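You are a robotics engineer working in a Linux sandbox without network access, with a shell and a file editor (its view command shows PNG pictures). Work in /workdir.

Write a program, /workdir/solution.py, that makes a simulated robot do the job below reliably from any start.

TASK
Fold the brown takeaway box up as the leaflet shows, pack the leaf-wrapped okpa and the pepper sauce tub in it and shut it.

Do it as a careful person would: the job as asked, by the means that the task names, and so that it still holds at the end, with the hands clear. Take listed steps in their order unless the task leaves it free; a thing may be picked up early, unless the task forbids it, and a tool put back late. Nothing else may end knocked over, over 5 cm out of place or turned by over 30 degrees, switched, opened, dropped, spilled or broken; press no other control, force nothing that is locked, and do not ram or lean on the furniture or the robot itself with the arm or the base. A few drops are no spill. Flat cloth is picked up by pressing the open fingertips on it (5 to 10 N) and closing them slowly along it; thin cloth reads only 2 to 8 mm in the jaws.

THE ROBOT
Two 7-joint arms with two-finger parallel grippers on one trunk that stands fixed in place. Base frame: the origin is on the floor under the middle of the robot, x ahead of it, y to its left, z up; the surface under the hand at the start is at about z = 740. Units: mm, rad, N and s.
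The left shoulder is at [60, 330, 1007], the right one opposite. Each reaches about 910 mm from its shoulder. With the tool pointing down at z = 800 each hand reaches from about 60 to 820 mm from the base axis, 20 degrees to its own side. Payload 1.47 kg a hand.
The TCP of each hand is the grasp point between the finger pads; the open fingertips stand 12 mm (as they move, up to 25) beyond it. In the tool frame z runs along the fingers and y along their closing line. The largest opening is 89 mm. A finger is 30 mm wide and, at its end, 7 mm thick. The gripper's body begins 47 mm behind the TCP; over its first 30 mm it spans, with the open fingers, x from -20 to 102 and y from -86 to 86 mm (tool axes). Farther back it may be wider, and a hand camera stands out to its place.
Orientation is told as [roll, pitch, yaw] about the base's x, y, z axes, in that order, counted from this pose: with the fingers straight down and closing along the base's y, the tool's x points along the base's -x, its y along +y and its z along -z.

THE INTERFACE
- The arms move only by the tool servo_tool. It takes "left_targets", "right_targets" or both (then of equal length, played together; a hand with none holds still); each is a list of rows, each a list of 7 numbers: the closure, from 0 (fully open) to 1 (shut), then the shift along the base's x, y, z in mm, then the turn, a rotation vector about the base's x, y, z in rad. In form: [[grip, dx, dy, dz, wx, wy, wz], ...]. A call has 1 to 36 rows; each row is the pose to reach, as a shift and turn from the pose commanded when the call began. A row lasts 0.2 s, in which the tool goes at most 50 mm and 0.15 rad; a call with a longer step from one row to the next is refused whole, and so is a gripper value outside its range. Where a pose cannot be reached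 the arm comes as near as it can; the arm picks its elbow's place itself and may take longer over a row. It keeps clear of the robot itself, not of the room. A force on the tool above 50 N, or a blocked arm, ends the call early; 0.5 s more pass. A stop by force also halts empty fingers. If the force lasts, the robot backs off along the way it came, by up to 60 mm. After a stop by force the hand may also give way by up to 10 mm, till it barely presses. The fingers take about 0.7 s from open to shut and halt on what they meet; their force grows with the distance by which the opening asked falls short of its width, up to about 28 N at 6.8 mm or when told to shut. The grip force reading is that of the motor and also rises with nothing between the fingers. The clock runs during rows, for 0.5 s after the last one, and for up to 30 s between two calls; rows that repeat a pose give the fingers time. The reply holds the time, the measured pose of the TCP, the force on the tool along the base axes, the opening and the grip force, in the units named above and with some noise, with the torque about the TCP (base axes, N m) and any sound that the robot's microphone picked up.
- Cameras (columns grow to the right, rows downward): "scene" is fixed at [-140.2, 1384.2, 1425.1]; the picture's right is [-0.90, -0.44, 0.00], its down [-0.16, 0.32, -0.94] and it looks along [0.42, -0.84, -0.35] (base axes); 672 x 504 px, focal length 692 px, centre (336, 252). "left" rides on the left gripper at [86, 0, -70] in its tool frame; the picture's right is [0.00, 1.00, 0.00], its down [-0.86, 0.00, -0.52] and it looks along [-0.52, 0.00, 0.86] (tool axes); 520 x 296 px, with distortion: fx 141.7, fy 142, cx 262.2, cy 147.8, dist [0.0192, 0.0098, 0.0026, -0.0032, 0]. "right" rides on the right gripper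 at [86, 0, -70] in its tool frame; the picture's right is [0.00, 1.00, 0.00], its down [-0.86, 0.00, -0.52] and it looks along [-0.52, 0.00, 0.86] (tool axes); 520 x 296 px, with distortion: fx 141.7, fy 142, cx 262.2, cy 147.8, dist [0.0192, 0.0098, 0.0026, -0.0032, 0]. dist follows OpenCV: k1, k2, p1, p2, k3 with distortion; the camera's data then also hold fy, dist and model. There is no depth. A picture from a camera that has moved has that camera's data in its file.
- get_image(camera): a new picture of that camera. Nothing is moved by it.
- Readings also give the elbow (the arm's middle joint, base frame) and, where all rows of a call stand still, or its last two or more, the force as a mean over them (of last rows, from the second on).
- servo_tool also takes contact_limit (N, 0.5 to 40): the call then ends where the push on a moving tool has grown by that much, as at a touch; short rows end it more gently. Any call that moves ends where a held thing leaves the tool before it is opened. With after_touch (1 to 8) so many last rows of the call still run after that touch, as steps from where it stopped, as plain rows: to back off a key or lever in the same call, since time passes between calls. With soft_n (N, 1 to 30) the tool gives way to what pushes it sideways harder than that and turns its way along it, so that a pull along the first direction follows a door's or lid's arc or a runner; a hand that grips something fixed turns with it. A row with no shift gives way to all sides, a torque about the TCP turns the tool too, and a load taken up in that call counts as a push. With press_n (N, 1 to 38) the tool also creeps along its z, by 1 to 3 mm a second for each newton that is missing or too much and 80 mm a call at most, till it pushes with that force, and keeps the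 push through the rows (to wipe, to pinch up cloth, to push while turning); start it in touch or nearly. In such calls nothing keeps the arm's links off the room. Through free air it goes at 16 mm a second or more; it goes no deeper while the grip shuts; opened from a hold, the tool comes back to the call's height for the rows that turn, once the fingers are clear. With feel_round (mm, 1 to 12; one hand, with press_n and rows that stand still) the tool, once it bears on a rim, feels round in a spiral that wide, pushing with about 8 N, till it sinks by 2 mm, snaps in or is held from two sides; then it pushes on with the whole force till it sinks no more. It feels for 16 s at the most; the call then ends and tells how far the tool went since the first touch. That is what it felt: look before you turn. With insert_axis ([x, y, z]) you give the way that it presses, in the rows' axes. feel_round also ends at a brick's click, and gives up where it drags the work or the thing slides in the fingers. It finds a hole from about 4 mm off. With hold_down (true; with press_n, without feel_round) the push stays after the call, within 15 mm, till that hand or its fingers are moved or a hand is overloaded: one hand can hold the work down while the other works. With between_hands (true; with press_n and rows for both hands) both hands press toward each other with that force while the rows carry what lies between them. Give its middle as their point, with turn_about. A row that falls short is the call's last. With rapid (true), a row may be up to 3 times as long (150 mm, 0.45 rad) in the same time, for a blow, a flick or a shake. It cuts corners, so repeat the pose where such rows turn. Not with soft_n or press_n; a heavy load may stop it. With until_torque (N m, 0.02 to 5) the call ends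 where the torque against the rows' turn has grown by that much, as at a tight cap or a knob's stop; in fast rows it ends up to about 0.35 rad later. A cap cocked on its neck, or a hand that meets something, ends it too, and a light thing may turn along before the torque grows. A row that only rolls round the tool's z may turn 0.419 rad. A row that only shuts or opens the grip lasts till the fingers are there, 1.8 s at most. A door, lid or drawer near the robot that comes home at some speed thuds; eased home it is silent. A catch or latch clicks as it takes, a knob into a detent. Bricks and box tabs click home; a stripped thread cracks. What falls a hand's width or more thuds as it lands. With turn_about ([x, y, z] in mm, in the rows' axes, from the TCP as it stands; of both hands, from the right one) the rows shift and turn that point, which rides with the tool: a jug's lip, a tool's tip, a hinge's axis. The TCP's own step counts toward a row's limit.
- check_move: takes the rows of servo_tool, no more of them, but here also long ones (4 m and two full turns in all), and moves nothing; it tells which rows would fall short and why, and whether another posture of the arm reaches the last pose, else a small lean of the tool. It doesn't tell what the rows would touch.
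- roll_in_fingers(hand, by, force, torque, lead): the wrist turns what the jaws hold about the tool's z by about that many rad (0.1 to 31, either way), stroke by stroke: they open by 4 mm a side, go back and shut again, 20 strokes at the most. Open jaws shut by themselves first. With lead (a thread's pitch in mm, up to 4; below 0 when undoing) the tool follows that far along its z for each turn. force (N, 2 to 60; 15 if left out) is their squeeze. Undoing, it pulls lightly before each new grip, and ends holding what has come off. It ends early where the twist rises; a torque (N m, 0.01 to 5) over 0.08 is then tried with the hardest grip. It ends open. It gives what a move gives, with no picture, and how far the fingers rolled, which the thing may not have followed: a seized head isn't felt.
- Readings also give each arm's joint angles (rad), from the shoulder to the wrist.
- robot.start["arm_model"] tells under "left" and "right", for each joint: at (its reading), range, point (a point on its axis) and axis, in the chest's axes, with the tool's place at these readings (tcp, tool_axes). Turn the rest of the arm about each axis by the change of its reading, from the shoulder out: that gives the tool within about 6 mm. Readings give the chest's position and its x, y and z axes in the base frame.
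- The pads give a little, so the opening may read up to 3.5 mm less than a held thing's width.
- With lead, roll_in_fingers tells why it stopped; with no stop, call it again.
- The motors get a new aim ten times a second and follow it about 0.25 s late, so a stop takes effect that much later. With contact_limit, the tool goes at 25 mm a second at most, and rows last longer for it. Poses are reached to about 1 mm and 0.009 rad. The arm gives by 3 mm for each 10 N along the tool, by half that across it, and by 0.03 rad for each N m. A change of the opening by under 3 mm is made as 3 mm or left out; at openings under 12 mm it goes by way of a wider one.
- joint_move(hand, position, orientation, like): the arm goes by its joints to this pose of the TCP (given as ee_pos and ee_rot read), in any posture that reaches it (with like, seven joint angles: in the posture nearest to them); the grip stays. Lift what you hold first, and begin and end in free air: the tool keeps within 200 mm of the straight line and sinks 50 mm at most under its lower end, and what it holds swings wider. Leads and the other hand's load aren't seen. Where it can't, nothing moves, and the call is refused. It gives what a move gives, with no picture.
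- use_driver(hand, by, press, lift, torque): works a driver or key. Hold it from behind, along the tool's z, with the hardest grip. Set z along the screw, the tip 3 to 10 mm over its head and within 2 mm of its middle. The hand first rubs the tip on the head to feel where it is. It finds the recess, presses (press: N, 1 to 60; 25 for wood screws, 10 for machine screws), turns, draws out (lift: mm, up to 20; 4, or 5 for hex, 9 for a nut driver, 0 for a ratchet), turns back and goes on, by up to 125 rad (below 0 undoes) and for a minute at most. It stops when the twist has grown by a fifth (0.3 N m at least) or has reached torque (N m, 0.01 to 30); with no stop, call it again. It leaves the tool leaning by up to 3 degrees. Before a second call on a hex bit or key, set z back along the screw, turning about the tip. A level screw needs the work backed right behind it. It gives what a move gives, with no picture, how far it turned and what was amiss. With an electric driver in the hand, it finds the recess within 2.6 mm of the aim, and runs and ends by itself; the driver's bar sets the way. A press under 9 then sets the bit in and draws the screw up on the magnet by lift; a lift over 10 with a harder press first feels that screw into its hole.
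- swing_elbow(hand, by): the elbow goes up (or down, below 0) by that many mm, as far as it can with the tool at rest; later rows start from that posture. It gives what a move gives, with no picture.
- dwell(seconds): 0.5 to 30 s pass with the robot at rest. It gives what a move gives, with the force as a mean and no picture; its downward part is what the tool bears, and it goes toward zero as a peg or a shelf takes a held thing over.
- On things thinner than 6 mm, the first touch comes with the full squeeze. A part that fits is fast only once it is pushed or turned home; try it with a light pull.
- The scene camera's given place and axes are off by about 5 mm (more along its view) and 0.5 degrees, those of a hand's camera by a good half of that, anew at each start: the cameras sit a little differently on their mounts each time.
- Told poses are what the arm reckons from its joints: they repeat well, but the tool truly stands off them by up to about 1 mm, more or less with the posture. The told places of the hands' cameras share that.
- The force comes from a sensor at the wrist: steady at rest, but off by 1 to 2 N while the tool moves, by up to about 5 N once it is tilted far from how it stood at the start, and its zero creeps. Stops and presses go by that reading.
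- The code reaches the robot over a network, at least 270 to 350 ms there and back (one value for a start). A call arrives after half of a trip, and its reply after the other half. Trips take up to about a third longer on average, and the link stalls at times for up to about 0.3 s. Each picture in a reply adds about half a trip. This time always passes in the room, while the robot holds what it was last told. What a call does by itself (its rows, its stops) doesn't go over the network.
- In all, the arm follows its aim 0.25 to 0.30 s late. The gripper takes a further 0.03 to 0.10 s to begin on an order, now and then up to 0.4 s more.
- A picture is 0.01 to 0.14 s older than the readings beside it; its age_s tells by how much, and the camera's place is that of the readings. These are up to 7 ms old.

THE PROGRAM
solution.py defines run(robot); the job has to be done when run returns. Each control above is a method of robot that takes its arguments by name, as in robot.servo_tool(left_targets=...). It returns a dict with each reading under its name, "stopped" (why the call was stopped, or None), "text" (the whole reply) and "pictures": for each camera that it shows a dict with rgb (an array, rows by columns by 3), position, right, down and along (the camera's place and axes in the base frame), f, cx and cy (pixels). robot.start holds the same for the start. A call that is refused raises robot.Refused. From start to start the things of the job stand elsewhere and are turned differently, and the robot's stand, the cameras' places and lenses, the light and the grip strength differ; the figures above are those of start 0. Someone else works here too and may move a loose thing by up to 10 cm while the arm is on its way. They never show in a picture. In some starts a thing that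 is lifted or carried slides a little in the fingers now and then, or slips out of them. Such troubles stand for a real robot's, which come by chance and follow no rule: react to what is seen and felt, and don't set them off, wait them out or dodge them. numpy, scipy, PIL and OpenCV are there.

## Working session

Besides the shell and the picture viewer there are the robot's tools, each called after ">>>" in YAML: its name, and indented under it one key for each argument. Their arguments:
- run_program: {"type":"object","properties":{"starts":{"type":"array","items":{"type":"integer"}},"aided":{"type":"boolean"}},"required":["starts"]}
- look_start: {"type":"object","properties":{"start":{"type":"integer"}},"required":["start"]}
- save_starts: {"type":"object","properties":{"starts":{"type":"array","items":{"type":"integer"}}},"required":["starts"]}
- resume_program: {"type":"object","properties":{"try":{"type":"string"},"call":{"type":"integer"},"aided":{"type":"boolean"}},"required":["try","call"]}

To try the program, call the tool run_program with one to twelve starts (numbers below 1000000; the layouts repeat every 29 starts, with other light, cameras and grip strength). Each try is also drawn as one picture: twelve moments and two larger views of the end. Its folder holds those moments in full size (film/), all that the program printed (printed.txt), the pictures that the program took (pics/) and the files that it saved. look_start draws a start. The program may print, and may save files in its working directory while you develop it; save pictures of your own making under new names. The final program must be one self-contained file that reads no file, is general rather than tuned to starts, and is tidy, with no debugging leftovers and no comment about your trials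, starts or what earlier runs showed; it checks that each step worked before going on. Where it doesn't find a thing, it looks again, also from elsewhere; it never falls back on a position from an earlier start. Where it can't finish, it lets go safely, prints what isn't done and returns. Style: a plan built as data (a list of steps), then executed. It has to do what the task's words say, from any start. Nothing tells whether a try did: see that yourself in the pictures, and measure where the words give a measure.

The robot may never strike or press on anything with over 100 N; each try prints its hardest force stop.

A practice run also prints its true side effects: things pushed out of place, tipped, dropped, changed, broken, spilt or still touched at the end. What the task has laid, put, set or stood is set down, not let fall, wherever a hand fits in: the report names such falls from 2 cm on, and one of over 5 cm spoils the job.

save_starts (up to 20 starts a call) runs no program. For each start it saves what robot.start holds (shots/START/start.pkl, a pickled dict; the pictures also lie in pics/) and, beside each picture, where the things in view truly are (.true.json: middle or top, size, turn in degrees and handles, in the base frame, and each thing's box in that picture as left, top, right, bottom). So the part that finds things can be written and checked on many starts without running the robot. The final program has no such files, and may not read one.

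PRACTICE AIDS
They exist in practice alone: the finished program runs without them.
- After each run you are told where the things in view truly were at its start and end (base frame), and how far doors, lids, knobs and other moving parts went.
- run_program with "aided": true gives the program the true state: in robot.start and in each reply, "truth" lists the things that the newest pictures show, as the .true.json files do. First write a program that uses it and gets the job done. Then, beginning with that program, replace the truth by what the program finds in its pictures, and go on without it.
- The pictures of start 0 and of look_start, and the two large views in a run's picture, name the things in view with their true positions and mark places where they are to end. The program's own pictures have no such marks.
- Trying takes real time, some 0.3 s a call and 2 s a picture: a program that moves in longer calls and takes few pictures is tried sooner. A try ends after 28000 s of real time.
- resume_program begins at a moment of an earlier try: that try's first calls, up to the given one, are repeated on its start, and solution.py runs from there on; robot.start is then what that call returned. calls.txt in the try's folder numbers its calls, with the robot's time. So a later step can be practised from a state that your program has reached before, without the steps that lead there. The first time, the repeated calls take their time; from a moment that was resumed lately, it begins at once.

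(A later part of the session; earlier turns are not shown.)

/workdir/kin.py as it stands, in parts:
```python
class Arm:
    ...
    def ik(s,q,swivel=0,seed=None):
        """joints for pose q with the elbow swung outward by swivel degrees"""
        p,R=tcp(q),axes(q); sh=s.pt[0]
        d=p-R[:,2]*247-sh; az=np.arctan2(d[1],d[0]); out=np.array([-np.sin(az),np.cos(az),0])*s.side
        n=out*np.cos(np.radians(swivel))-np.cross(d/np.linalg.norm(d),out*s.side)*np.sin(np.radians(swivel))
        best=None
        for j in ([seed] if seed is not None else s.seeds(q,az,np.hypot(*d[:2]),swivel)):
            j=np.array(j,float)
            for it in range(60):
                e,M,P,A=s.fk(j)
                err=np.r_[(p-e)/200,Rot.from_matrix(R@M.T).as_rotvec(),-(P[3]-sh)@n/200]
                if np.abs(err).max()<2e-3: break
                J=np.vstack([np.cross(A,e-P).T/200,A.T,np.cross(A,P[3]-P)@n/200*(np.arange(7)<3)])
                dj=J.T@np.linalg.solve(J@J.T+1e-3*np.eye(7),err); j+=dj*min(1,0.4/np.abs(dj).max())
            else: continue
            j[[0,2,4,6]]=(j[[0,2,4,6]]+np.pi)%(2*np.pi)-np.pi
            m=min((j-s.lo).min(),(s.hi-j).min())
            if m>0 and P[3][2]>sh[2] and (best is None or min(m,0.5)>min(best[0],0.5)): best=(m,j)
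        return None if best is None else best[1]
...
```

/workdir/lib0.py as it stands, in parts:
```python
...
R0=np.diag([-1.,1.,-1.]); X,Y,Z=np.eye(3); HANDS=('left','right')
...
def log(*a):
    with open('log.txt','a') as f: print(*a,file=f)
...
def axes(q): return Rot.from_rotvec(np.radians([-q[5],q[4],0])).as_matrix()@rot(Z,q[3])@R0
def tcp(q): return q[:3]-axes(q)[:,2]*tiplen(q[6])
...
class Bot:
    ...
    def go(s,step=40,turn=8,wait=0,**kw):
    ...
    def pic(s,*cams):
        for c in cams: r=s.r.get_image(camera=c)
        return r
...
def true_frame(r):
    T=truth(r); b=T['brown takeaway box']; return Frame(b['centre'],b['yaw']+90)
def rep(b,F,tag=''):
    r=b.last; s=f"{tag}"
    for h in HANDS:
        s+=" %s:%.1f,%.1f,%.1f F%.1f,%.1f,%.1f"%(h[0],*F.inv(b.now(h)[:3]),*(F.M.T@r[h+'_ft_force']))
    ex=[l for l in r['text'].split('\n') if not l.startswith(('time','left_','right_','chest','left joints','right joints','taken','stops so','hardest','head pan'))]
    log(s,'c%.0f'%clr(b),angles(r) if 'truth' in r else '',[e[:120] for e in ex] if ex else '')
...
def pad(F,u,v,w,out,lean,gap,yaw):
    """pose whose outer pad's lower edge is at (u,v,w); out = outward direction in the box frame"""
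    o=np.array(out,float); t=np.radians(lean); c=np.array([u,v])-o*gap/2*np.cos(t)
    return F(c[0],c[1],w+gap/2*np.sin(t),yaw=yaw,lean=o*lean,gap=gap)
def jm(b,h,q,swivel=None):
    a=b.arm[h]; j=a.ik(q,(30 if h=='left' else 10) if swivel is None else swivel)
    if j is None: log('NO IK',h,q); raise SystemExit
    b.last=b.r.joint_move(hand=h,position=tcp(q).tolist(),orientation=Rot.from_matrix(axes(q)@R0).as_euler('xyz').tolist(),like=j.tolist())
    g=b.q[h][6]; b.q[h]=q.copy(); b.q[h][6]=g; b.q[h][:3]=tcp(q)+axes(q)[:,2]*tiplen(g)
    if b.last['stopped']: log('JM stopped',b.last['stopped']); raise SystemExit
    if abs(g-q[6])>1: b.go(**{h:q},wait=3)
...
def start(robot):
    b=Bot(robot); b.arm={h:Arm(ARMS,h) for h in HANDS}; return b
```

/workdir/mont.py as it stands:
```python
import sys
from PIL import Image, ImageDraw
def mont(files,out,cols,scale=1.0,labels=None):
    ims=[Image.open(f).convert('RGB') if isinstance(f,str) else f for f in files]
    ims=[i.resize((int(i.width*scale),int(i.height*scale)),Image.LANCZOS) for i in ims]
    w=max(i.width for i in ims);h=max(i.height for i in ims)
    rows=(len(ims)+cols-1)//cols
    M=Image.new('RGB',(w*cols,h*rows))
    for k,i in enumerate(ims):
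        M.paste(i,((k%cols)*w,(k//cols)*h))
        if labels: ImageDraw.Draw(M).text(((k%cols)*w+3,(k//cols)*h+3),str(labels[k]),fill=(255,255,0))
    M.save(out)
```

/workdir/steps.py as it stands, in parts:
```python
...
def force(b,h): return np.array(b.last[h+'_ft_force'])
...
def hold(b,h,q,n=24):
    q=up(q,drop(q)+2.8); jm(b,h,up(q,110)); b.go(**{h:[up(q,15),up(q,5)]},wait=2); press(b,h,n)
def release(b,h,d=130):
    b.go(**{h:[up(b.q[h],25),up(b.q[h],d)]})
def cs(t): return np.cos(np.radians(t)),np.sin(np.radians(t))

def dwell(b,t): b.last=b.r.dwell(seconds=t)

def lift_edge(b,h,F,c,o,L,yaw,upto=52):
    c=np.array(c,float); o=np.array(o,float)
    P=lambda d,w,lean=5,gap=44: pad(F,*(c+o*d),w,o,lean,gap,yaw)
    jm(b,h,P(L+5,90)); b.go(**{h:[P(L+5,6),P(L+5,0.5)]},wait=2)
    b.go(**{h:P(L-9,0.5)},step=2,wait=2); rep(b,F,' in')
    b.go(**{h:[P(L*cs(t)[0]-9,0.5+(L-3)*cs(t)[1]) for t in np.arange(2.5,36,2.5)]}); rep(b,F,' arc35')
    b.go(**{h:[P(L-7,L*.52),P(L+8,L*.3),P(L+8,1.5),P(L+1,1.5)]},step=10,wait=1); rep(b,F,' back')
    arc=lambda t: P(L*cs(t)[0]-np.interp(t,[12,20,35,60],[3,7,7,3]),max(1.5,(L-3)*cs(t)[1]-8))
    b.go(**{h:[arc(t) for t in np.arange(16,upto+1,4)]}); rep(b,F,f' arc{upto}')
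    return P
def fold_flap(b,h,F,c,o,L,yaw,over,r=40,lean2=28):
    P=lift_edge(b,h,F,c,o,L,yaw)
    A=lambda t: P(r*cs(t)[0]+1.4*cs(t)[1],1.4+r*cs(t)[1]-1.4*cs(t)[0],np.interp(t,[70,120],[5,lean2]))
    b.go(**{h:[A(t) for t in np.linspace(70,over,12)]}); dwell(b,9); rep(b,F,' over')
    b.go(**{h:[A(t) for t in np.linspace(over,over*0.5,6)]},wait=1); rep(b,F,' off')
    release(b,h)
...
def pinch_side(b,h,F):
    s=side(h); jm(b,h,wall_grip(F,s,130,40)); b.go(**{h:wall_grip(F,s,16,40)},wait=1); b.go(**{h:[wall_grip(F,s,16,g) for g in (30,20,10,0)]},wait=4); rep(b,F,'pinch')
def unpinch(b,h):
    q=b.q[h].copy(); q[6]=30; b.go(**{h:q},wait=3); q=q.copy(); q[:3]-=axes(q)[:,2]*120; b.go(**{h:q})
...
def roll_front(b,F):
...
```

```bash
cd /workdir && cat > e.py <<'E'
def run(robot):
    b=start(robot); F=true_frame(b.last); b.q['left'][6]=0
    b.go(right=F(0,-160,140,yaw=-180,lean=(0,-10)))
    pinch_side(b,'left',F); dwell(b,3); unpinch(b,'left'); F=true_frame(b.last); rep(b,F,'reset')
    jm(b,'right',F(-190,-60,130,yaw=-270,gap=44))
    hold(b,'left',F(35,0,0,yaw=270,lean=(20,0))); F=true_frame(b.last); rep(b,F,'hold')
    L=105.4; h='right'
    P=lambda d,w,lean=5,gap=44: pad(F,-76.6-d,0,w,(-1,0),lean,gap,-270)
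    jm(b,h,P(L+5,90)); b.go(**{h:[P(L+5,6),P(L+5,0.5)]},wait=2); rep(b,F,' down'); b.pic('right')
    b.go(**{h:P(L-9,0.5)},step=2,wait=2); rep(b,F,' in'); b.pic('right')
    for w in (1.5,2.5,4,6,9,14,20):
        b.go(**{h:P(np.sqrt(L*L-w*w)-9,w)},step=1,wait=1); rep(b,F,f' w{w}')
    b.pic('right')
E
./B
```

```text
(no output)
```

>>> resume_program:
  try: "019_start20"
  call: 83
  aided: true

```text
start 20: the program crashed; ended at 262 s after 9 calls; force stops 0; side effects: none; picture: runs/021_start20/film.png
truly, at the start (base frame, mm): brown takeaway box middle [411.0, 222.0, 741.0], turned -59.0 degrees; leaf-wrapped okpa middle [367.0, -87.0, 765.0], turned -25.0 degrees; brown takeaway box inside top [412.0, 223.0, 743.0], turned -59.0 degrees; pepper sauce tub middle [326.0, -164.0, 764.0], turned -28.0 degrees; serving board middle [347.0, -124.0, 744.0], turned -28.0 degrees; brown takeaway box right front ear middle [383.0, 69.0, 741.0], turned to -0.0 degrees (shut 90.0, open 0.0); box leaflet middle [703.0, -167.0, 873.0], turned -86.0 degrees; brown takeaway box right side middle [471.0, 122.0, 741.0], turned to 0.0 degrees (shut 90.0, open 0.0); brown takeaway box front wall middle [323.0, 170.0, 741.0], turned to -0.0 degrees (shut 90.0, open 0.0); brown takeaway box back wall middle [498.0, 275.0, 741.0], turned to -0.0 degrees (shut 90.0, open 0.0); brown takeaway box left side middle [350.0, 322.0, 741.0], turned to 0.0 degrees (shut 90.0, open 0.0); brown takeaway box wall top middle [299.0, 155.0, 741.0], turned to -0.0 degrees (shut 90.0, open 0.0); brown takeaway box left front ear middle [263.0, 269.0, 741.0], turned to -0.0 degrees (shut 90.0, open 0.0); brown takeaway box left back ear middle [437.0, 374.0, 741.0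], turned to 0.0 degrees (shut 90.0, open 0.0); brown takeaway box inner wall middle [275.0, 140.0, 741.0], turned to -0.0 degrees (shut 90.0, open 0.0); brown takeaway box right back ear middle [557.0, 175.0, 741.0], turned to 0.0 degrees (shut 90.0, open 0.0)
truly, at the end (base frame, mm): brown takeaway box middle [421.0, 232.0, 741.0], turned -80.0 degrees; leaf-wrapped okpa middle [367.0, -87.0, 765.0], turned -25.0 degrees; brown takeaway box inside top [422.0, 232.0, 743.0], turned -80.0 degrees; pepper sauce tub middle [326.0, -164.0, 764.0], turned -28.0 degrees; brown takeaway box left side middle [404.0, 328.0, 766.0], turned to 76.0 degrees (shut 90.0, open 0.0); brown takeaway box right side middle [437.0, 135.0, 766.0], turned to 75.7 degrees (shut 90.0, open 0.0); brown takeaway box left front ear middle [336.0, 287.0, 773.0], turned to 88.2 degrees (shut 90.0, open 0.0); brown takeaway box left back ear middle [481.0, 314.0, 773.0], turned to 88.8 degrees (shut 90.0, open 0.0); brown takeaway box right back ear middle [506.0, 175.0, 773.0], turned to 87.7 degrees (shut 90.0, open 0.0); brown takeaway box right front ear middle [359.0, 150.0, 773.0], turned to 87.1 degrees (shut 90.0, open 0.0); brown takeaway box front wall middle [320.0, 214.0, 742.0], turned to 0.1 degrees (shut 90.0, open 0.0); brown takeaway box back wall middle [521.0, 249.0, 741.0], turned to 0.0 degrees (shut 90.0, open 0.0); brown takeaway box wall top middle [292.0, 209.0, 742.0], turned to -0.0 degrees (shut 90.0, open 0.0); brown takeaway box left lid wing middle [601.0, 371.0, 742.0], turned to 0.1 degrees (shut 90.0, open 0.0); brown takeaway box inner wall middle [265.0, 204.0, 742.0], turned to -0.0 degrees (shut 90.0, open 0.0); brown takeaway box right lid wing middle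 [637.0, 162.0, 742.0], turned to 0.1 degrees (shut 90.0, open 0.0)
truly, parts that move: brown takeaway box right front ear turns from 90 (shut) to 0 (open) degrees: -0 at the start, -0 to 87.1 on the way, 87.1 at the end; brown takeaway box right side turns from 90 (shut) to 0 (open) degrees: 0 at the start, 0 to 75.8 on the way, 75.7 at the end; brown takeaway box front wall turns from 90 (shut) to 0 (open) degrees: -0 at the start, -0 to 0.1 on the way, 0.1 at the end; brown takeaway box back wall turns from 90 (shut) to 0 (open) degrees: -0 at the start, -0 to -0 on the way, 0 at the end; brown takeaway box left side turns from 90 (shut) to 0 (open) degrees: 0 at the start, 0 to 76 on the way, 76 at the end; brown takeaway box wall top turns from 90 (shut) to 0 (open) degrees: -0 at the start, -0 to -0 on the way, -0 at the end; brown takeaway box left front ear turns from 90 (shut) to 0 (open) degrees: -0 at the start, -0 to 88.3 on the way, 88.2 at the end; brown takeaway box left back ear turns from 90 (shut) to 0 (open) degrees: 0 at the start, 0 to 88.8 on the way, 88.8 at the end
Traceback (most recent call last):
  File "solution.py", line 234, in run
    jm(b,'right',F(-190,-60,130,yaw=-270,gap=44))
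    ~~^^^^^^^^^^^^^^^^^^^^^^^^^^^^^^^^^^^^^^^^^^^
  File "solution.py", line 93, in jm
    b.last=b.r.joint_move(hand=h,position=tcp(q).tolist(),orientation=Rot.from_matrix(axes(q)@R0).as_euler('xyz').tolist(),like=j.tolist())
           ~~~~~~~~~~~~~~^^^^^^^^^^^^^^^^^^^^^^^^^^^^^^^^^^^^^^^^^^^^^^^^^^^^^^^^^^^^^^^^^^^^^^^^^^^^^^^^^^^^^^^^^^^^^^^^^^^^^^^^^^^^^^^^^^
Refused: it found no way there; nothing moved
```

```bash
cd /workdir && ./L | sed -E 's/[LR][BF]E=[0-9]+ //g'; ls runs/021*/pics
```

```text
/workdir/runs/021_start20/
pinch l:0.2,94.9,18.2 F-2.1,1.6,5.1 r:0.1,-160.1,140.4 F-0.7,-0.2,-0.5 c199 LS=76 RS=76 box=420,232,741,-80,t0 
reset l:-1.1,124.7,133.3 F-0.0,0.3,0.1 r:-0.8,-159.7,140.3 F-0.9,-0.3,-0.3 c199 LS=76 RS=76 box=421,232,741,-80,t0 
113_left.json
113_left.png
```

```bash
cd /workdir && python3 - <<'E'
s=open('/workdir/lib0.py').read()
s=s.replace("""    b.last=b.r.joint_move(hand=h,position=tcp(q).tolist(),orientation=Rot.from_matrix(axes(q)@R0).as_euler('xyz').tolist(),like=j.tolist())
""","""    try: b.last=b.r.joint_move(hand=h,position=tcp(q).tolist(),orientation=Rot.from_matrix(axes(q)@R0).as_euler('xyz').tolist(),like=j.tolist())
    except b.r.Refused as e:
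        log('JM refused',h,np.round(b.last[h+'_joint angles'],2),np.round(j,2)); b.go(**{h:q},wait=2); return
""")
open('/workdir/lib0.py','w').write(s)
E
./B
```

```text
(no output)
```

>>> resume_program:
  try: "019_start20"
  call: 83
  aided: true

```text
start 20: the program ran to its end; ended at 298 s after 29 calls; force stops 0; side effects: order box is still touched; picture: runs/022_start20/film.png
truly, at the start (base frame, mm): brown takeaway box middle [411.0, 222.0, 741.0], turned -59.0 degrees; leaf-wrapped okpa middle [367.0, -87.0, 765.0], turned -25.0 degrees; brown takeaway box inside top [412.0, 223.0, 743.0], turned -59.0 degrees; pepper sauce tub middle [326.0, -164.0, 764.0], turned -28.0 degrees; serving board middle [347.0, -124.0, 744.0], turned -28.0 degrees; brown takeaway box right front ear middle [383.0, 69.0, 741.0], turned to -0.0 degrees (shut 90.0, open 0.0); box leaflet middle [703.0, -167.0, 873.0], turned -86.0 degrees; brown takeaway box right side middle [471.0, 122.0, 741.0], turned to 0.0 degrees (shut 90.0, open 0.0); brown takeaway box front wall middle [323.0, 170.0, 741.0], turned to -0.0 degrees (shut 90.0, open 0.0); brown takeaway box back wall middle [498.0, 275.0, 741.0], turned to -0.0 degrees (shut 90.0, open 0.0); brown takeaway box left side middle [350.0, 322.0, 741.0], turned to 0.0 degrees (shut 90.0, open 0.0); brown takeaway box wall top middle [299.0, 155.0, 741.0], turned to -0.0 degrees (shut 90.0, open 0.0); brown takeaway box left front ear middle [263.0, 269.0, 741.0], turned to -0.0 degrees (shut 90.0, open 0.0); brown takeaway box left back ear middle [437.0, 374.0, 741.0], turned to 0.0 degrees (shut 90.0, open 0.0); brown takeaway box inner wall middle [275.0, 140.0, 741.0], turned to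 -0.0 degrees (shut 90.0, open 0.0); brown takeaway box right back ear middle [557.0, 175.0, 741.0], turned to 0.0 degrees (shut 90.0, open 0.0)
truly, at the end (base frame, mm): brown takeaway box middle [424.0, 231.0, 741.0], turned -80.0 degrees; leaf-wrapped okpa middle [367.0, -87.0, 765.0], turned -25.0 degrees; brown takeaway box inside top [426.0, 232.0, 743.0], turned -80.0 degrees; pepper sauce tub middle [326.0, -164.0, 764.0], turned -28.0 degrees; brown takeaway box inner wall middle [268.0, 205.0, 742.0], turned to -0.0 degrees (shut 90.0, open 0.0); brown takeaway box wall top middle [296.0, 210.0, 742.0], turned to -0.0 degrees (shut 90.0, open 0.0); brown takeaway box back wall middle [524.0, 248.0, 741.0], turned to 0.1 degrees (shut 90.0, open 0.0); brown takeaway box front wall middle [324.0, 214.0, 742.0], turned to -0.0 degrees (shut 90.0, open 0.0); brown takeaway box left back ear middle [485.0, 313.0, 773.0], turned to 88.7 degrees (shut 90.0, open 0.0); brown takeaway box right back ear middle [509.0, 174.0, 773.0], turned to 87.7 degrees (shut 90.0, open 0.0); brown takeaway box left side middle [408.0, 328.0, 766.0], turned to 75.9 degrees (shut 90.0, open 0.0); brown takeaway box right front ear middle [362.0, 150.0, 773.0], turned to 87.0 degrees (shut 90.0, open 0.0); brown takeaway box right side middle [440.0, 135.0, 766.0], turned to 75.7 degrees (shut 90.0, open 0.0); brown takeaway box left front ear middle [339.0, 287.0, 773.0], turned to 88.2 degrees (shut 90.0, open 0.0); brown takeaway box lid middle [619.0, 264.0, 742.0], turned to -0.1 degrees (shut 90.0, open 0.0); brown takeaway box left lid wing middle [605.0, 370.0, 742.0], turned to 0.1 degrees (shut 90.0, open 0.0)
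truly, parts that move: brown takeaway box right front ear turns from 90 (shut) to 0 (open) degrees: -0 at the start, -0 to 87.1 on the way, 87 at the end; brown takeaway box right side turns from 90 (shut) to 0 (open) degrees: 0 at the start, 0 to 75.8 on the way, 75.7 at the end; brown takeaway box front wall turns from 90 (shut) to 0 (open) degrees: -0 at the start, -0 to 0.2 on the way, -0 at the end; brown takeaway box back wall turns from 90 (shut) to 0 (open) degrees: -0 at the start, -0 to 0.1 on the way, 0.1 at the end; brown takeaway box left side turns from 90 (shut) to 0 (open) degrees: 0 at the start, 0 to 75.9 on the way, 75.9 at the end; brown takeaway box wall top turns from 90 (shut) to 0 (open) degrees: -0 at the start, -0 to -0 on the way, -0 at the end; brown takeaway box left front ear turns from 90 (shut) to 0 (open) degrees: -0 at the start, -0 to 88.3 on the way, 88.2 at the end; brown takeaway box left back ear turns from 90 (shut) to 0 (open) degrees: 0 at the start, 0 to 88.8 on the way, 88.7 at the end
```

```bash
cd /workdir && ./L | sed -E 's/[LR][BF]E=[0-9]+ //g'; ls runs/022*/pics
```

```text
/workdir/runs/022_start20/
pinch l:0.7,94.8,18.2 F-1.0,0.4,4.4 r:0.1,-160.1,140.4 F-0.7,-0.2,-0.5 c199 LS=76 RS=76 box=420,231,741,-80,t0 
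reset l:0.6,125.2,133.8 F-0.1,0.2,0.1 r:0.4,-159.0,140.3 F-0.9,-0.1,-0.3 c199 LS=76 RS=76 box=420,231,742,-80,t0 
JM refused right [0.34 0.32 0.45 1.89 0.   0.87 0.59] [-2.61 -0.25 -2.43  2.02 -0.2   0.94  2.74]
hold l:34.4,0.1,3.3 F-6.6,4.2,21.5 r:-191.4,-60.2,130.2 F-0.6,0.0,-0.1 c143 LS=76 RS=76 box=421,231,741,-80,t0 
JM refused right [ 0.82  0.2   0.39  2.03 -0.09  0.93  2.66] [-2.22 -0.44 -2.78  1.83 -0.3   0.88  2.83]
 down l:34.9,-0.1,3.1 F-5.3,3.8,20.9 r:-165.5,0.0,2.9 F-0.8,-0.1,-0.4 c89 LS=76 RS=76 box=421,231,741,-80,t0 
 in l:37.1,-0.5,3.1 F-1.3,2.7,19.0 r:-155.6,0.7,2.5 F-7.5,-1.5,1.8 c95 LS=76 RS=76 box=423,231,741,-80,t0 
 w1.5 l:37.4,-0.6,3.2 F-1.0,2.3,18.8 r:-155.4,0.5,3.0 F-5.8,0.3,-0.2 c95 LS=76 RS=76 box=424,231,741,-80,t0 
 w2.5 l:37.4,-0.6,3.1 F-1.3,2.6,19.1 r:-151.8,-0.0,5.1 F-0.5,-0.3,0.6 c96 LS=76 RS=76 box=424,231,741,-80,t0 
 w4 l:37.5,-0.7,3.1 F-1.2,2.3,18.8 r:-150.6,0.3,6.4 F-0.6,0.0,-0.3 c95 LS=76 RS=76 box=424,231,741,-80,t0 
 w6 l:37.5,-0.7,3.1 F-1.1,2.3,18.7 r:-151.3,0.2,8.1 F-0.8,-0.3,-0.2 c95 LS=76 RS=76 box=424,231,741,-80,t0 
 w9 l:37.5,-0.7,3.1 F-1.2,2.2,18.8 r:-151.0,0.3,11.5 F-0.7,-0.1,0.2 c95 LS=76 RS=76 box=424,231,741,-80,t0 
 w14 l:37.5,-0.7,3.1 F-0.9,2.3,18.9 r:-150.6,0.0,16.5 F-0.9,-0.1,-0.1 c95 LS=76 RS=76 box=424,231,741,-80,t0 
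 w20 l:37.5,-0.8,3.1 F-1.0,2.2,18.7 r:-149.5,0.7,22.0 F-0.5,-0.1,-0.3 c95 LS=76 RS=76 box=424,231,741,-80,t0 
113_left.json
113_left.png
134_right.json
134_right.png
137_right.json
137_right.png
145_right.json
145_right.png
```

```bash
cd /workdir && python3 -c "
from mont import *
ims=[Image.open('runs/022_start20/pics/%d_right.png'%i).crop((160,60,370,220)) for i in (134,137,145)]
mont(ims,'v/a.png',3,2.4)"
```

```text
(no output)
```

View /workdir/v/a.png

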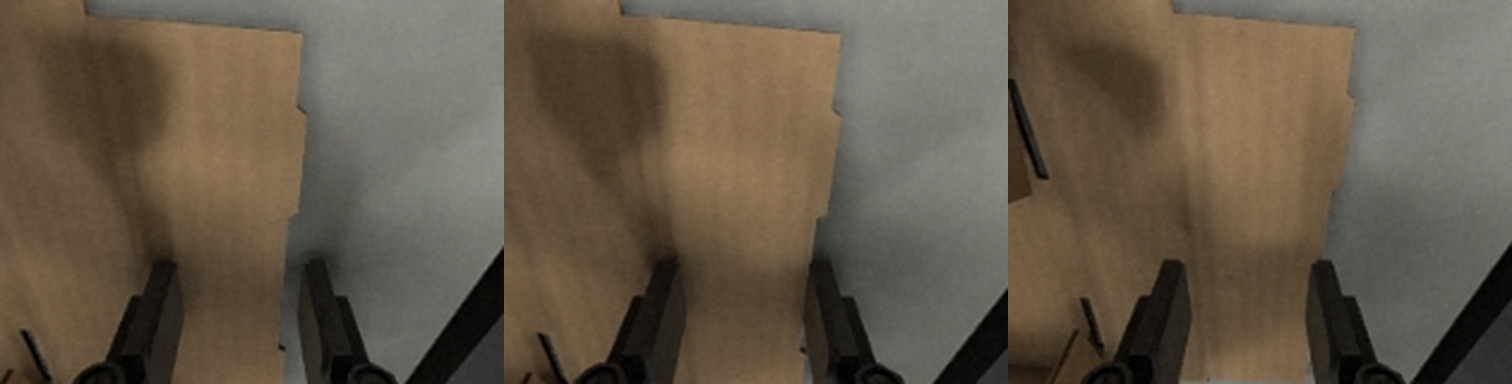

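```bash
cd /workdir && sed -n 14,24p runs/022_start20/calls.txt; python3 - <<'E'
s=open('/workdir/kin.py').read()
s=s.replace("if m>0 and P[3][2]>sh[2]","if m>0 and abs(j[2])<1.9 and P[3][2]>sh[2]")
open('/workdir/kin.py','w').write(s)
E
cat > e.py <<'E'
def run(robot):
    b=start(robot); b.q['left'][6]=0; b.q['right'][6]=44; b.q['left'][2]-=12; L=105.4; h='right'
    for lean,depth,step,v,gap,w0 in ((5,14,4,0,44,0.5),(5,9,10,0,44,0),(2,12,4,0,89,0),(10,12,4,0,44,1),(5,12,4,50,44,0.3),(5,5,4,0,44,0),(5,12,1,0,44,0)):
        F=true_frame(b.last); LL=L+(3 if v else 0)
        P=lambda d,w: pad(F,-76.6-d,v,w,(-1,0),lean,gap,-270)
        b.go(**{h:[P(LL+6,25),P(LL+6,5),P(LL+6,w0)]},wait=2)
        b.go(**{h:P(LL-depth,w0)},step=2,wait=1); rep(b,F,f'{lean,depth,step,v,gap,w0}\n  in')
        b.go(**{h:P(LL-depth-1,16)},step=step,wait=1); rep(b,F,'  up')
        b.go(**{h:[P(LL-depth,25),P(LL+6,25)]})
E
./B
```

```text
14 34.8 s servo_tool
15 37.7 s servo_tool
16 41.1 s servo_tool
17 50.9 s dwell
18 53.2 s servo_tool
19 55.6 s servo_tool
20 57.5 s servo_tool
21 59.4 s servo_tool
22 60.9 s joint_move
23 63.5 s servo_tool
24 65.3 s servo_tool
```

>>> resume_program:
  try: "022_start20"
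  call: 100
  aided: true

```text
start 20: the program ran to its end; ended at 341 s after 28 calls; force stops 0; side effects: order box is still touched; picture: runs/023_start20/film.png
truly, at the start (base frame, mm): brown takeaway box middle [411.0, 222.0, 741.0], turned -59.0 degrees; leaf-wrapped okpa middle [367.0, -87.0, 765.0], turned -25.0 degrees; brown takeaway box inside top [412.0, 223.0, 743.0], turned -59.0 degrees; pepper sauce tub middle [326.0, -164.0, 764.0], turned -28.0 degrees; serving board middle [347.0, -124.0, 744.0], turned -28.0 degrees; brown takeaway box right front ear middle [383.0, 69.0, 741.0], turned to -0.0 degrees (shut 90.0, open 0.0); box leaflet middle [703.0, -167.0, 873.0], turned -86.0 degrees; brown takeaway box right side middle [471.0, 122.0, 741.0], turned to 0.0 degrees (shut 90.0, open 0.0); brown takeaway box front wall middle [323.0, 170.0, 741.0], turned to -0.0 degrees (shut 90.0, open 0.0); brown takeaway box back wall middle [498.0, 275.0, 741.0], turned to -0.0 degrees (shut 90.0, open 0.0); brown takeaway box left side middle [350.0, 322.0, 741.0], turned to 0.0 degrees (shut 90.0, open 0.0); brown takeaway box wall top middle [299.0, 155.0, 741.0], turned to -0.0 degrees (shut 90.0, open 0.0); brown takeaway box left front ear middle [263.0, 269.0, 741.0], turned to -0.0 degrees (shut 90.0, open 0.0); brown takeaway box left back ear middle [437.0, 374.0, 741.0], turned to 0.0 degrees (shut 90.0, open 0.0); brown takeaway box inner wall middle [275.0, 140.0, 741.0], turned to -0.0 degrees (shut 90.0, open 0.0); brown takeaway box right back ear middle [557.0, 175.0, 741.0], turned to 0.0 degrees (shut 90.0, open 0.0)
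truly, at the end (base frame, mm): brown takeaway box middle [428.0, 232.0, 741.0], turned -81.0 degrees; leaf-wrapped okpa middle [367.0, -87.0, 765.0], turned -25.0 degrees; brown takeaway box inside top [430.0, 232.0, 743.0], turned -81.0 degrees; pepper sauce tub middle [326.0, -164.0, 764.0], turned -28.0 degrees; brown takeaway box inner wall middle [272.0, 207.0, 742.0], turned to 0.5 degrees (shut 90.0, open 0.0); brown takeaway box wall top middle [300.0, 212.0, 742.0], turned to 0.4 degrees (shut 90.0, open 0.0); brown takeaway box back wall middle [529.0, 248.0, 742.0], turned to 0.2 degrees (shut 90.0, open 0.0); brown takeaway box left back ear middle [490.0, 313.0, 773.0], turned to 88.7 degrees (shut 90.0, open 0.0); brown takeaway box right back ear middle [513.0, 174.0, 773.0], turned to 87.6 degrees (shut 90.0, open 0.0); brown takeaway box front wall middle [328.0, 216.0, 742.0], turned to 0.2 degrees (shut 90.0, open 0.0); brown takeaway box left side middle [413.0, 329.0, 766.0], turned to 75.8 degrees (shut 90.0, open 0.0); brown takeaway box right side middle [443.0, 136.0, 766.0], turned to 75.6 degrees (shut 90.0, open 0.0); brown takeaway box left front ear middle [344.0, 289.0, 773.0], turned to 88.1 degrees (shut 90.0, open 0.0); brown takeaway box right front ear middle [365.0, 152.0, 773.0], turned to 87.0 degrees (shut 90.0, open 0.0); brown takeaway box lid middle [624.0, 263.0, 742.0], turned to -0.2 degrees (shut 90.0, open 0.0); brown takeaway box left lid wing middle [610.0, 369.0, 742.0], turned to 0.1 degrees (shut 90.0, open 0.0)
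truly, parts that move: brown takeaway box right front ear turns from 90 (shut) to 0 (open) degrees: -0 at the start, -0 to 87.1 on the way, 87 at the end; brown takeaway box right side turns from 90 (shut) to 0 (open) degrees: 0 at the start, 0 to 75.8 on the way, 75.6 at the end; brown takeaway box front wall turns from 90 (shut) to 0 (open) degrees: -0 at the start, -0 to 5.2 on the way, 0.2 at the end; brown takeaway box back wall turns from 90 (shut) to 0 (open) degrees: -0 at the start, -0 to 0.2 on the way, 0.2 at the end; brown takeaway box left side turns from 90 (shut) to 0 (open) degrees: 0 at the start, 0 to 75.9 on the way, 75.8 at the end; brown takeaway box wall top turns from 90 (shut) to 0 (open) degrees: -0 at the start, -0 to 5.2 on the way, 0.4 at the end; brown takeaway box left front ear turns from 90 (shut) to 0 (open) degrees: -0 at the start, -0 to 88.3 on the way, 88.1 at the end; brown takeaway box left back ear turns from 90 (shut) to 0 (open) degrees: 0 at the start, 0 to 88.8 on the way, 88.7 at the end
```

```bash
cd /workdir && ./L | sed -E 's/[LR][BF]E=[0-9]+ //g; s/[LR]S=[0-9]+ //g'
```

```text
/workdir/runs/023_start20/
(5, 14, 4, 0, 44, 0.5)
  in l:38.4,-0.4,3.5 F1.1,2.3,18.4 r:-154.5,1.1,2.2 F-11.2,-1.8,2.9 c94 box=424,232,741,-80,t0 
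  up l:39.2,-0.5,3.3 F2.5,1.8,17.8 r:-151.9,0.6,16.6 F-9.7,-0.5,0.5 c94 FW=3 IW=5 WT=5 box=425,232,741,-80,t0 
(5, 9, 10, 0, 44, 0)
  in l:35.2,-0.8,3.2 F1.2,2.0,20.0 r:-157.7,0.5,1.9 F-8.4,-1.8,3.5 c96 box=425,232,741,-80,t0 
  up l:35.3,-0.8,3.1 F1.1,2.3,20.1 r:-156.8,0.2,15.8 F-6.9,0.1,0.1 c93 FW=5 IW=3 WT=4 box=425,232,741,-80,t0 
(2, 12, 4, 0, 89, 0)
  in l:36.4,0.2,3.2 F3.0,2.2,19.2 r:-135.0,1.5,1.4 F-13.6,-3.0,4.8 c65 box=426,232,741,-81,t0 
  up l:37.1,-0.1,3.3 F4.2,1.9,18.5 r:-132.8,1.2,15.3 F-10.6,-1.5,0.8 c58 FW=4 IW=5 WT=5 box=427,232,741,-80,t0 
(10, 12, 4, 0, 44, 1)
  in l:35.0,-0.1,3.3 F4.1,2.0,18.6 r:-157.8,0.7,4.3 F-11.4,-3.5,3.7 c81 box=427,232,741,-81,t0 
  up l:35.3,-0.1,3.3 F4.7,1.5,18.4 r:-156.1,1.0,18.3 F-10.5,-1.7,0.8 c79 FW=3 IW=5 WT=5 box=427,232,741,-81,t0 
(5, 12, 4, 50, 44, 0.3)
  in l:35.5,-0.1,3.3 F5.1,2.1,18.5 r:-160.1,50.8,2.1 F-11.2,-2.6,3.4 c56 box=428,232,741,-81,t0 
  up l:35.6,0.2,3.1 F5.3,1.8,18.7 r:-158.5,51.5,17.0 F-10.3,0.0,0.8 c52 FW=3 IW=5 WT=5 box=428,232,741,-81,t0 
(5, 5, 4, 0, 44, 0)
  in l:34.5,0.3,3.1 F5.0,1.4,18.4 r:-158.6,0.6,2.1 F-5.4,-0.4,3.6 c93 box=428,232,741,-81,t0 
  up l:34.4,0.3,3.1 F4.8,1.8,18.6 r:-157.3,0.5,16.3 F-4.4,1.2,-0.1 c92 FW=5 IW=3 WT=3 box=428,232,741,-81,t0 
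(5, 12, 1, 0, 44, 0)
  in l:34.3,0.2,3.1 F4.9,1.5,18.4 r:-157.8,0.5,1.9 F-12.4,-2.3,5.1 c96 box=428,232,741,-81,t0 
  up l:34.7,0.1,3.1 F5.3,1.1,18.3 r:-156.5,0.2,14.9 F-11.6,-0.3,0.9 c94 FW=3 IW=4 WT=5 box=428,232,741,-81,t0 
```

```bash
cd /workdir
python3 - <<'E'
s=open('/workdir/steps.py').read()
a=s.index('def lift_edge'); z=s.index('def fold_flap')
s=s[:a]+'''def catch_edge(b,h,F,c,o,L,yaw):
    c=np.array(c,float); o=np.array(o,float)
    P=lambda d,w,lean=5,gap=44: pad(F,*(c+o*d),w,o,lean,gap,yaw)
    jm(b,h,P(L+6,90))
    for k in range(3):
        b.go(**{h:[P(L+6,25),P(L+6,6)]},wait=2); f0=force(b,h)
        b.go(**{h:[P(L+6,-0.7-k*.5),P(L-10,-0.7-k*.5)]},step=2,wait=1); rep(b,F,' in')
        b.go(**{h:[P(L-10,1),P(L*cs(np.degrees(np.arcsin(14/L)))[0]-9,14)]},step=3,wait=1); rep(b,F,' up')
        if (force(b,h)-f0)@F.M@np.r_[o,0]>3: return P
        b.go(**{h:P(L-9,25)})
    raise SystemExit
def lift_edge(b,h,F,c,o,L,yaw,upto=52):
    P=catch_edge(b,h,F,c,o,L,yaw)
    b.go(**{h:[P(L*cs(t)[0]-9,0.5+(L-3)*cs(t)[1]) for t in np.arange(35,np.degrees(np.arcsin(14/L)),-2.5)[::-1]]}); rep(b,F,' arc35')
    b.go(**{h:[P(L-7,L*.52),P(L+8,L*.3),P(L+8,1.5),P(L+1,1.5)]},step=10,wait=1); rep(b,F,' back')
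    arc=lambda t: P(L*cs(t)[0]-np.interp(t,[12,20,35,60],[3,7,7,3]),max(1.5,(L-3)*cs(t)[1]-8))
    b.go(**{h:[arc(t) for t in np.arange(16,upto+1,4)]}); rep(b,F,f' arc{upto}')
    return P
'''+s[z:]
open('/workdir/steps.py','w').write(s)
E
cat > e.py <<'E'
def run(robot):
    b=start(robot); b.q['left'][6]=0; b.q['right'][6]=44; b.q['left'][2]-=12; L=105.4; h='right'; F=true_frame(b.last)
    P=catch_edge(b,h,F,(-76.6,0),(-1,0),L,-270)
    arc=lambda t,lag=0: P(L*cs(t)[0]-np.interp(t,[8,20],[9,6]),0.5+(L-3)*cs(t)[1]-lag)
    b.go(right=[arc(t) for t in np.arange(10,31,2.5)]); rep(b,F,'a30')
    b.go(right=[arc(t,(t-30)*.6) for t in np.arange(32.5,51,2.5)]); rep(b,F,'a50')
    b.go(right=[arc(t,12) for t in np.arange(55,81,5)]); rep(b,F,'a80')
    b.go(right=[P(60,88),P(100,80),P(100,150)]); rep(b,F,'off'); F=true_frame(b.last)
    roll_front(b,F); release(b,'left'); rep(b,F,'done'); b.pic('scene','left','right')
E
./B
```

```text
(no output)
```

>>> resume_program:
  try: "022_start20"
  call: 100
  aided: true

```text
start 20: the program ran to its end; ended at 332 s after 26 calls; force stops 0; side effects: none; picture: runs/024_start20/film.png
truly, at the start (base frame, mm): brown takeaway box middle [411.0, 222.0, 741.0], turned -59.0 degrees; leaf-wrapped okpa middle [367.0, -87.0, 765.0], turned -25.0 degrees; brown takeaway box inside top [412.0, 223.0, 743.0], turned -59.0 degrees; pepper sauce tub middle [326.0, -164.0, 764.0], turned -28.0 degrees; serving board middle [347.0, -124.0, 744.0], turned -28.0 degrees; brown takeaway box right front ear middle [383.0, 69.0, 741.0], turned to -0.0 degrees (shut 90.0, open 0.0); box leaflet middle [703.0, -167.0, 873.0], turned -86.0 degrees; brown takeaway box right side middle [471.0, 122.0, 741.0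], turned to 0.0 degrees (shut 90.0, open 0.0); brown takeaway box front wall middle [323.0, 170.0, 741.0], turned to -0.0 degrees (shut 90.0, open 0.0); brown takeaway box back wall middle [498.0, 275.0, 741.0], turned to -0.0 degrees (shut 90.0, open 0.0); brown takeaway box left side middle [350.0, 322.0, 741.0], turned to 0.0 degrees (shut 90.0, open 0.0); brown takeaway box wall top middle [299.0, 155.0, 741.0], turned to -0.0 degrees (shut 90.0, open 0.0); brown takeaway box left front ear middle [263.0, 269.0, 741.0], turned to -0.0 degrees (shut 90.0, open 0.0); brown takeaway box left back ear middle [437.0, 374.0, 741.0], turned to 0.0 degrees (shut 90.0, open 0.0); brown takeaway box inner wall middle [275.0, 140.0, 741.0], turned to -0.0 degrees (shut 90.0, open 0.0); brown takeaway box right back ear middle [557.0, 175.0, 741.0], turned to 0.0 degrees (shut 90.0, open 0.0)
truly, at the end (base frame, mm): brown takeaway box middle [423.0, 231.0, 742.0], turned -80.0 degrees; leaf-wrapped okpa middle [367.0, -87.0, 765.0], turned -25.0 degrees; brown takeaway box inside top [424.0, 231.0, 743.0], turned -80.0 degrees; pepper sauce tub middle [326.0, -164.0, 764.0], turned -28.0 degrees; brown takeaway box left back ear middle [483.0, 313.0, 773.0], turned to 88.7 degrees (shut 90.0, open 0.0); brown takeaway box right back ear middle [508.0, 174.0, 773.0], turned to 87.6 degrees (shut 90.0, open 0.0); brown takeaway box right front ear middle [361.0, 150.0, 773.0], turned to 87.0 degrees (shut 90.0, open 0.0); brown takeaway box left front ear middle [338.0, 287.0, 773.0], turned to 88.2 degrees (shut 90.0, open 0.0); brown takeaway box back wall middle [523.0, 248.0, 742.0], turned to -0.0 degrees (shut 90.0, open 0.0); brown takeaway box left side middle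 [406.0, 327.0, 766.0], turned to 75.9 degrees (shut 90.0, open 0.0); brown takeaway box right side middle [439.0, 135.0, 766.0], turned to 75.6 degrees (shut 90.0, open 0.0); brown takeaway box front wall middle [322.0, 214.0, 742.0], turned to 0.0 degrees (shut 90.0, open 0.0); brown takeaway box wall top middle [294.0, 209.0, 742.0], turned to 0.1 degrees (shut 90.0, open 0.0); brown takeaway box inner wall middle [267.0, 204.0, 742.0], turned to 0.3 degrees (shut 90.0, open 0.0); brown takeaway box lid middle [618.0, 265.0, 742.0], turned to -0.0 degrees (shut 90.0, open 0.0); brown takeaway box left lid wing middle [603.0, 370.0, 742.0], turned to 0.1 degrees (shut 90.0, open 0.0)
truly, parts that move: brown takeaway box right front ear turns from 90 (shut) to 0 (open) degrees: -0 at the start, -0 to 87 on the way, 87 at the end; brown takeaway box right side turns from 90 (shut) to 0 (open) degrees: 0 at the start, 0 to 75.7 on the way, 75.6 at the end; brown takeaway box front wall turns from 90 (shut) to 0 (open) degrees: -0 at the start, -0 to 3.8 on the way, 0 at the end; brown takeaway box back wall turns from 90 (shut) to 0 (open) degrees: -0 at the start, -0 to 0.1 on the way, -0 at the end; brown takeaway box left side turns from 90 (shut) to 0 (open) degrees: 0 at the start, 0 to 75.9 on the way, 75.9 at the end; brown takeaway box wall top turns from 90 (shut) to 0 (open) degrees: -0 at the start, -0 to 2.9 on the way, 0.1 at the end; brown takeaway box left front ear turns from 90 (shut) to 0 (open) degrees: -0 at the start, -0 to 88.2 on the way, 88.2 at the end; brown takeaway box left back ear turns from 90 (shut) to 0 (open) degrees: 0 at the start, 0 to 88.8 on the way, 88.7 at the end
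```

```bash
cd /workdir && ./L | sed -E 's/[LR]BE=[0-9]+ //g'
```

```text
/workdir/runs/024_start20/
 in l:36.3,-0.2,3.5 F-1.9,3.5,20.2 r:-157.0,0.4,2.2 F-9.0,-1.8,4.4 c93 LFE=88 LS=76 RFE=87 RS=76 box=422,231,741,-80,t0 
 up l:37.4,-0.4,3.3 F-0.2,2.8,19.2 r:-155.3,-0.3,13.9 F-6.8,-0.4,0.2 c93 FW=4 IW=3 LFE=88 LS=76 RFE=87 RS=76 WT=3 box=423,231,741,-80,t0 
a30 l:37.6,-0.4,3.3 F-0.4,2.5,19.5 r:-139.8,-0.2,54.0 F-0.4,-0.0,-0.2 c87 LFE=88 LS=76 RFE=87 RS=76 box=423,231,741,-80,t0 
a50 l:37.6,-0.5,3.3 F-0.4,2.4,19.7 r:-116.6,-0.2,69.0 F-0.6,-0.2,-0.3 c67 LFE=88 LS=76 RFE=87 RS=76 box=423,231,741,-80,t0 
a80 l:37.6,-0.5,3.3 F-0.6,2.3,19.5 r:-67.1,-0.2,91.3 F-0.6,0.0,-0.1 c36 LFE=88 LS=76 RFE=87 RS=76 box=423,231,741,-80,t0 
off l:37.6,-0.5,3.3 F-0.6,2.5,19.3 r:-155.8,-0.1,152.3 F-0.9,-0.3,0.4 c89 LFE=88 LS=76 RFE=87 RS=76 box=423,231,741,-80,t0 
 up l:35.6,-0.2,3.3 F-0.4,2.2,19.3 r:-115.3,-0.2,81.8 F-0.9,-0.0,-0.4 c49 LFE=88 LS=76 RFE=87 RS=76 box=423,231,741,-80,t0 
 roll1 l:35.6,-0.3,3.3 F-0.5,2.3,19.4 r:-80.8,-0.2,77.4 F-0.5,-0.1,-0.5 c35 LFE=88 LS=76 RFE=87 RS=76 box=423,231,741,-80,t0 
 roll2 l:35.6,-0.3,3.3 F-0.1,2.1,19.1 r:-60.5,-0.5,54.5 F-0.4,-0.1,0.0 c26 LFE=88 LS=76 RFE=87 RS=76 box=423,231,741,-80,t0 
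 be0 gap47.3 l:35.6,-0.3,3.3 F0.0,2.3,19.1 r:-56.2,0.4,44.6 F-0.3,0.1,-0.2 c21 LFE=88 LS=76 RFE=87 RS=76 box=423,231,741,-80,t0 
 be15 gap47.3 l:35.6,-0.3,3.3 F-0.2,2.1,19.1 r:-56.9,0.2,38.1 F-0.5,0.2,0.1 c14 LFE=88 LS=76 RFE=87 RS=76 box=423,231,741,-80,t0 
 be30 gap41.2 l:35.6,-0.3,3.3 F-0.1,2.2,19.2 r:-58.9,-0.1,31.9 F-0.5,0.2,-0.2 c10 LFE=88 LS=76 RFE=87 RS=76 box=423,231,741,-80,t0 
 be45 gap38.4 l:35.7,-0.3,3.3 F-0.1,2.1,19.2 r:-60.9,-0.0,25.9 F-0.4,-0.2,0.0 c14 LFE=88 LS=76 RFE=87 RS=76 box=423,231,741,-80,t0 
 be60 gap29.1 l:35.7,-0.3,3.3 F-0.2,2.3,19.1 r:-65.0,-0.3,20.2 F-0.7,0.1,0.1 c15 LFE=88 LS=76 RFE=87 RS=76 box=424,231,741,-80,t0 
 be75 gap20.7 l:35.7,-0.4,3.3 F-0.2,2.3,19.0 r:-68.8,0.3,16.5 F-0.5,-0.0,0.0 c15 LFE=88 LS=76 RFE=87 RS=76 box=424,231,741,-80,t0 
 shut gap0.0 l:35.7,-0.4,3.3 F-0.2,2.1,19.1 r:-73.5,-0.2,14.2 F-0.5,-0.0,-0.1 c17 LFE=88 LS=76 RFE=87 RS=76 box=424,231,741,-80,t0 
 open l:35.7,-0.4,3.3 F-0.1,2.2,19.3 r:-73.6,-0.2,13.8 F-0.6,0.1,0.0 c19 LFE=88 LS=76 RFE=87 RS=76 box=424,231,741,-80,t0 
done l:32.5,0.7,125.1 F-0.0,1.1,-0.1 r:-73.2,-0.4,143.8 F-0.7,0.0,-0.2 c4 LFE=88 LS=76 RFE=87 RS=76 box=423,231,742,-80,t0 
```

```bash
cd /workdir && cat > e.py <<'E'
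def run(robot):
    b=start(robot); b.q['left'][6]=0; b.q['right'][6]=44; b.q['left'][2]-=12; L=105.4; h='right'; F=true_frame(b.last)
    P=catch_edge(b,h,F,(-76.6,0),(-1,0),L,-270)
    arc=lambda t,lag=0: P(L*cs(t)[0]-14,0.5+(L-3)*cs(t)[1]-lag)
    b.go(right=P(L-15,14),step=2); rep(b,F,'deep')
    for a in range(15,81,10):
        b.go(right=[arc(t,np.interp(t,[20,45],[0,14])) for t in np.arange(max(a-7.5,10),a+1,2.5)]); rep(b,F,f'a{a}')
    b.go(right=[P(60,88),P(100,80),P(100,150)]); rep(b,F,'off'); F=true_frame(b.last)
E
./B
```

```text
(no output)
```

>>> resume_program:
  try: "022_start20"
  call: 100
  aided: true

```text
start 20: the program ran to its end; ended at 305 s after 13 calls; force stops 0; side effects: order box is still touched; picture: runs/025_start20/film.png
truly, at the start (base frame, mm): brown takeaway box middle [411.0, 222.0, 741.0], turned -59.0 degrees; leaf-wrapped okpa middle [367.0, -87.0, 765.0], turned -25.0 degrees; brown takeaway box inside top [412.0, 223.0, 743.0], turned -59.0 degrees; pepper sauce tub middle [326.0, -164.0, 764.0], turned -28.0 degrees; serving board middle [347.0, -124.0, 744.0], turned -28.0 degrees; brown takeaway box right front ear middle [383.0, 69.0, 741.0], turned to -0.0 degrees (shut 90.0, open 0.0); box leaflet middle [703.0, -167.0, 873.0], turned -86.0 degrees; brown takeaway box right side middle [471.0, 122.0, 741.0], turned to 0.0 degrees (shut 90.0, open 0.0); brown takeaway box front wall middle [323.0, 170.0, 741.0], turned to -0.0 degrees (shut 90.0, open 0.0); brown takeaway box back wall middle [498.0, 275.0, 741.0], turned to -0.0 degrees (shut 90.0, open 0.0); brown takeaway box left side middle [350.0, 322.0, 741.0], turned to 0.0 degrees (shut 90.0, open 0.0); brown takeaway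 box wall top middle [299.0, 155.0, 741.0], turned to -0.0 degrees (shut 90.0, open 0.0); brown takeaway box left front ear middle [263.0, 269.0, 741.0], turned to -0.0 degrees (shut 90.0, open 0.0); brown takeaway box left back ear middle [437.0, 374.0, 741.0], turned to 0.0 degrees (shut 90.0, open 0.0); brown takeaway box inner wall middle [275.0, 140.0, 741.0], turned to -0.0 degrees (shut 90.0, open 0.0); brown takeaway box right back ear middle [557.0, 175.0, 741.0], turned to 0.0 degrees (shut 90.0, open 0.0)
truly, at the end (base frame, mm): brown takeaway box middle [425.0, 231.0, 741.0], turned -80.0 degrees; leaf-wrapped okpa middle [367.0, -87.0, 765.0], turned -25.0 degrees; brown takeaway box inside top [427.0, 232.0, 743.0], turned -80.0 degrees; pepper sauce tub middle [326.0, -164.0, 764.0], turned -28.0 degrees; brown takeaway box back wall middle [526.0, 248.0, 741.0], turned to 0.1 degrees (shut 90.0, open 0.0); brown takeaway box left back ear middle [486.0, 313.0, 773.0], turned to 88.7 degrees (shut 90.0, open 0.0); brown takeaway box right back ear middle [510.0, 174.0, 773.0], turned to 87.6 degrees (shut 90.0, open 0.0); brown takeaway box left side middle [409.0, 328.0, 766.0], turned to 75.9 degrees (shut 90.0, open 0.0); brown takeaway box right side middle [442.0, 135.0, 766.0], turned to 75.7 degrees (shut 90.0, open 0.0); brown takeaway box left front ear middle [341.0, 287.0, 773.0], turned to 88.2 degrees (shut 90.0, open 0.0); brown takeaway box right front ear middle [363.0, 150.0, 773.0], turned to 87.0 degrees (shut 90.0, open 0.0); brown takeaway box front wall middle [325.0, 214.0, 741.0], turned to -0.0 degrees (shut 90.0, open 0.0); brown takeaway box lid middle [621.0, 265.0, 742.0], turned to -0.1 degrees (shut 90.0, open 0.0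); brown takeaway box inner wall middle [270.0, 205.0, 745.0], turned to -1.5 degrees (shut 90.0, open 0.0); brown takeaway box wall top middle [297.0, 210.0, 742.0], turned to 8.5 degrees (shut 90.0, open 0.0); brown takeaway box left lid wing middle [606.0, 370.0, 742.0], turned to 0.1 degrees (shut 90.0, open 0.0)
truly, parts that move: brown takeaway box right front ear turns from 90 (shut) to 0 (open) degrees: -0 at the start, -0 to 87 on the way, 87 at the end; brown takeaway box right side turns from 90 (shut) to 0 (open) degrees: 0 at the start, 0 to 75.7 on the way, 75.7 at the end; brown takeaway box front wall turns from 90 (shut) to 0 (open) degrees: -0 at the start, -0 to 9.9 on the way, -0 at the end; brown takeaway box back wall turns from 90 (shut) to 0 (open) degrees: -0 at the start, -0 to 0.1 on the way, 0.1 at the end; brown takeaway box left side turns from 90 (shut) to 0 (open) degrees: 0 at the start, 0 to 75.9 on the way, 75.9 at the end; brown takeaway box wall top turns from 90 (shut) to 0 (open) degrees: -0 at the start, -0 to 29.5 on the way, 8.5 at the end; brown takeaway box left front ear turns from 90 (shut) to 0 (open) degrees: -0 at the start, -0 to 88.2 on the way, 88.2 at the end; brown takeaway box left back ear turns from 90 (shut) to 0 (open) degrees: 0 at the start, 0 to 88.8 on the way, 88.7 at the end
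```

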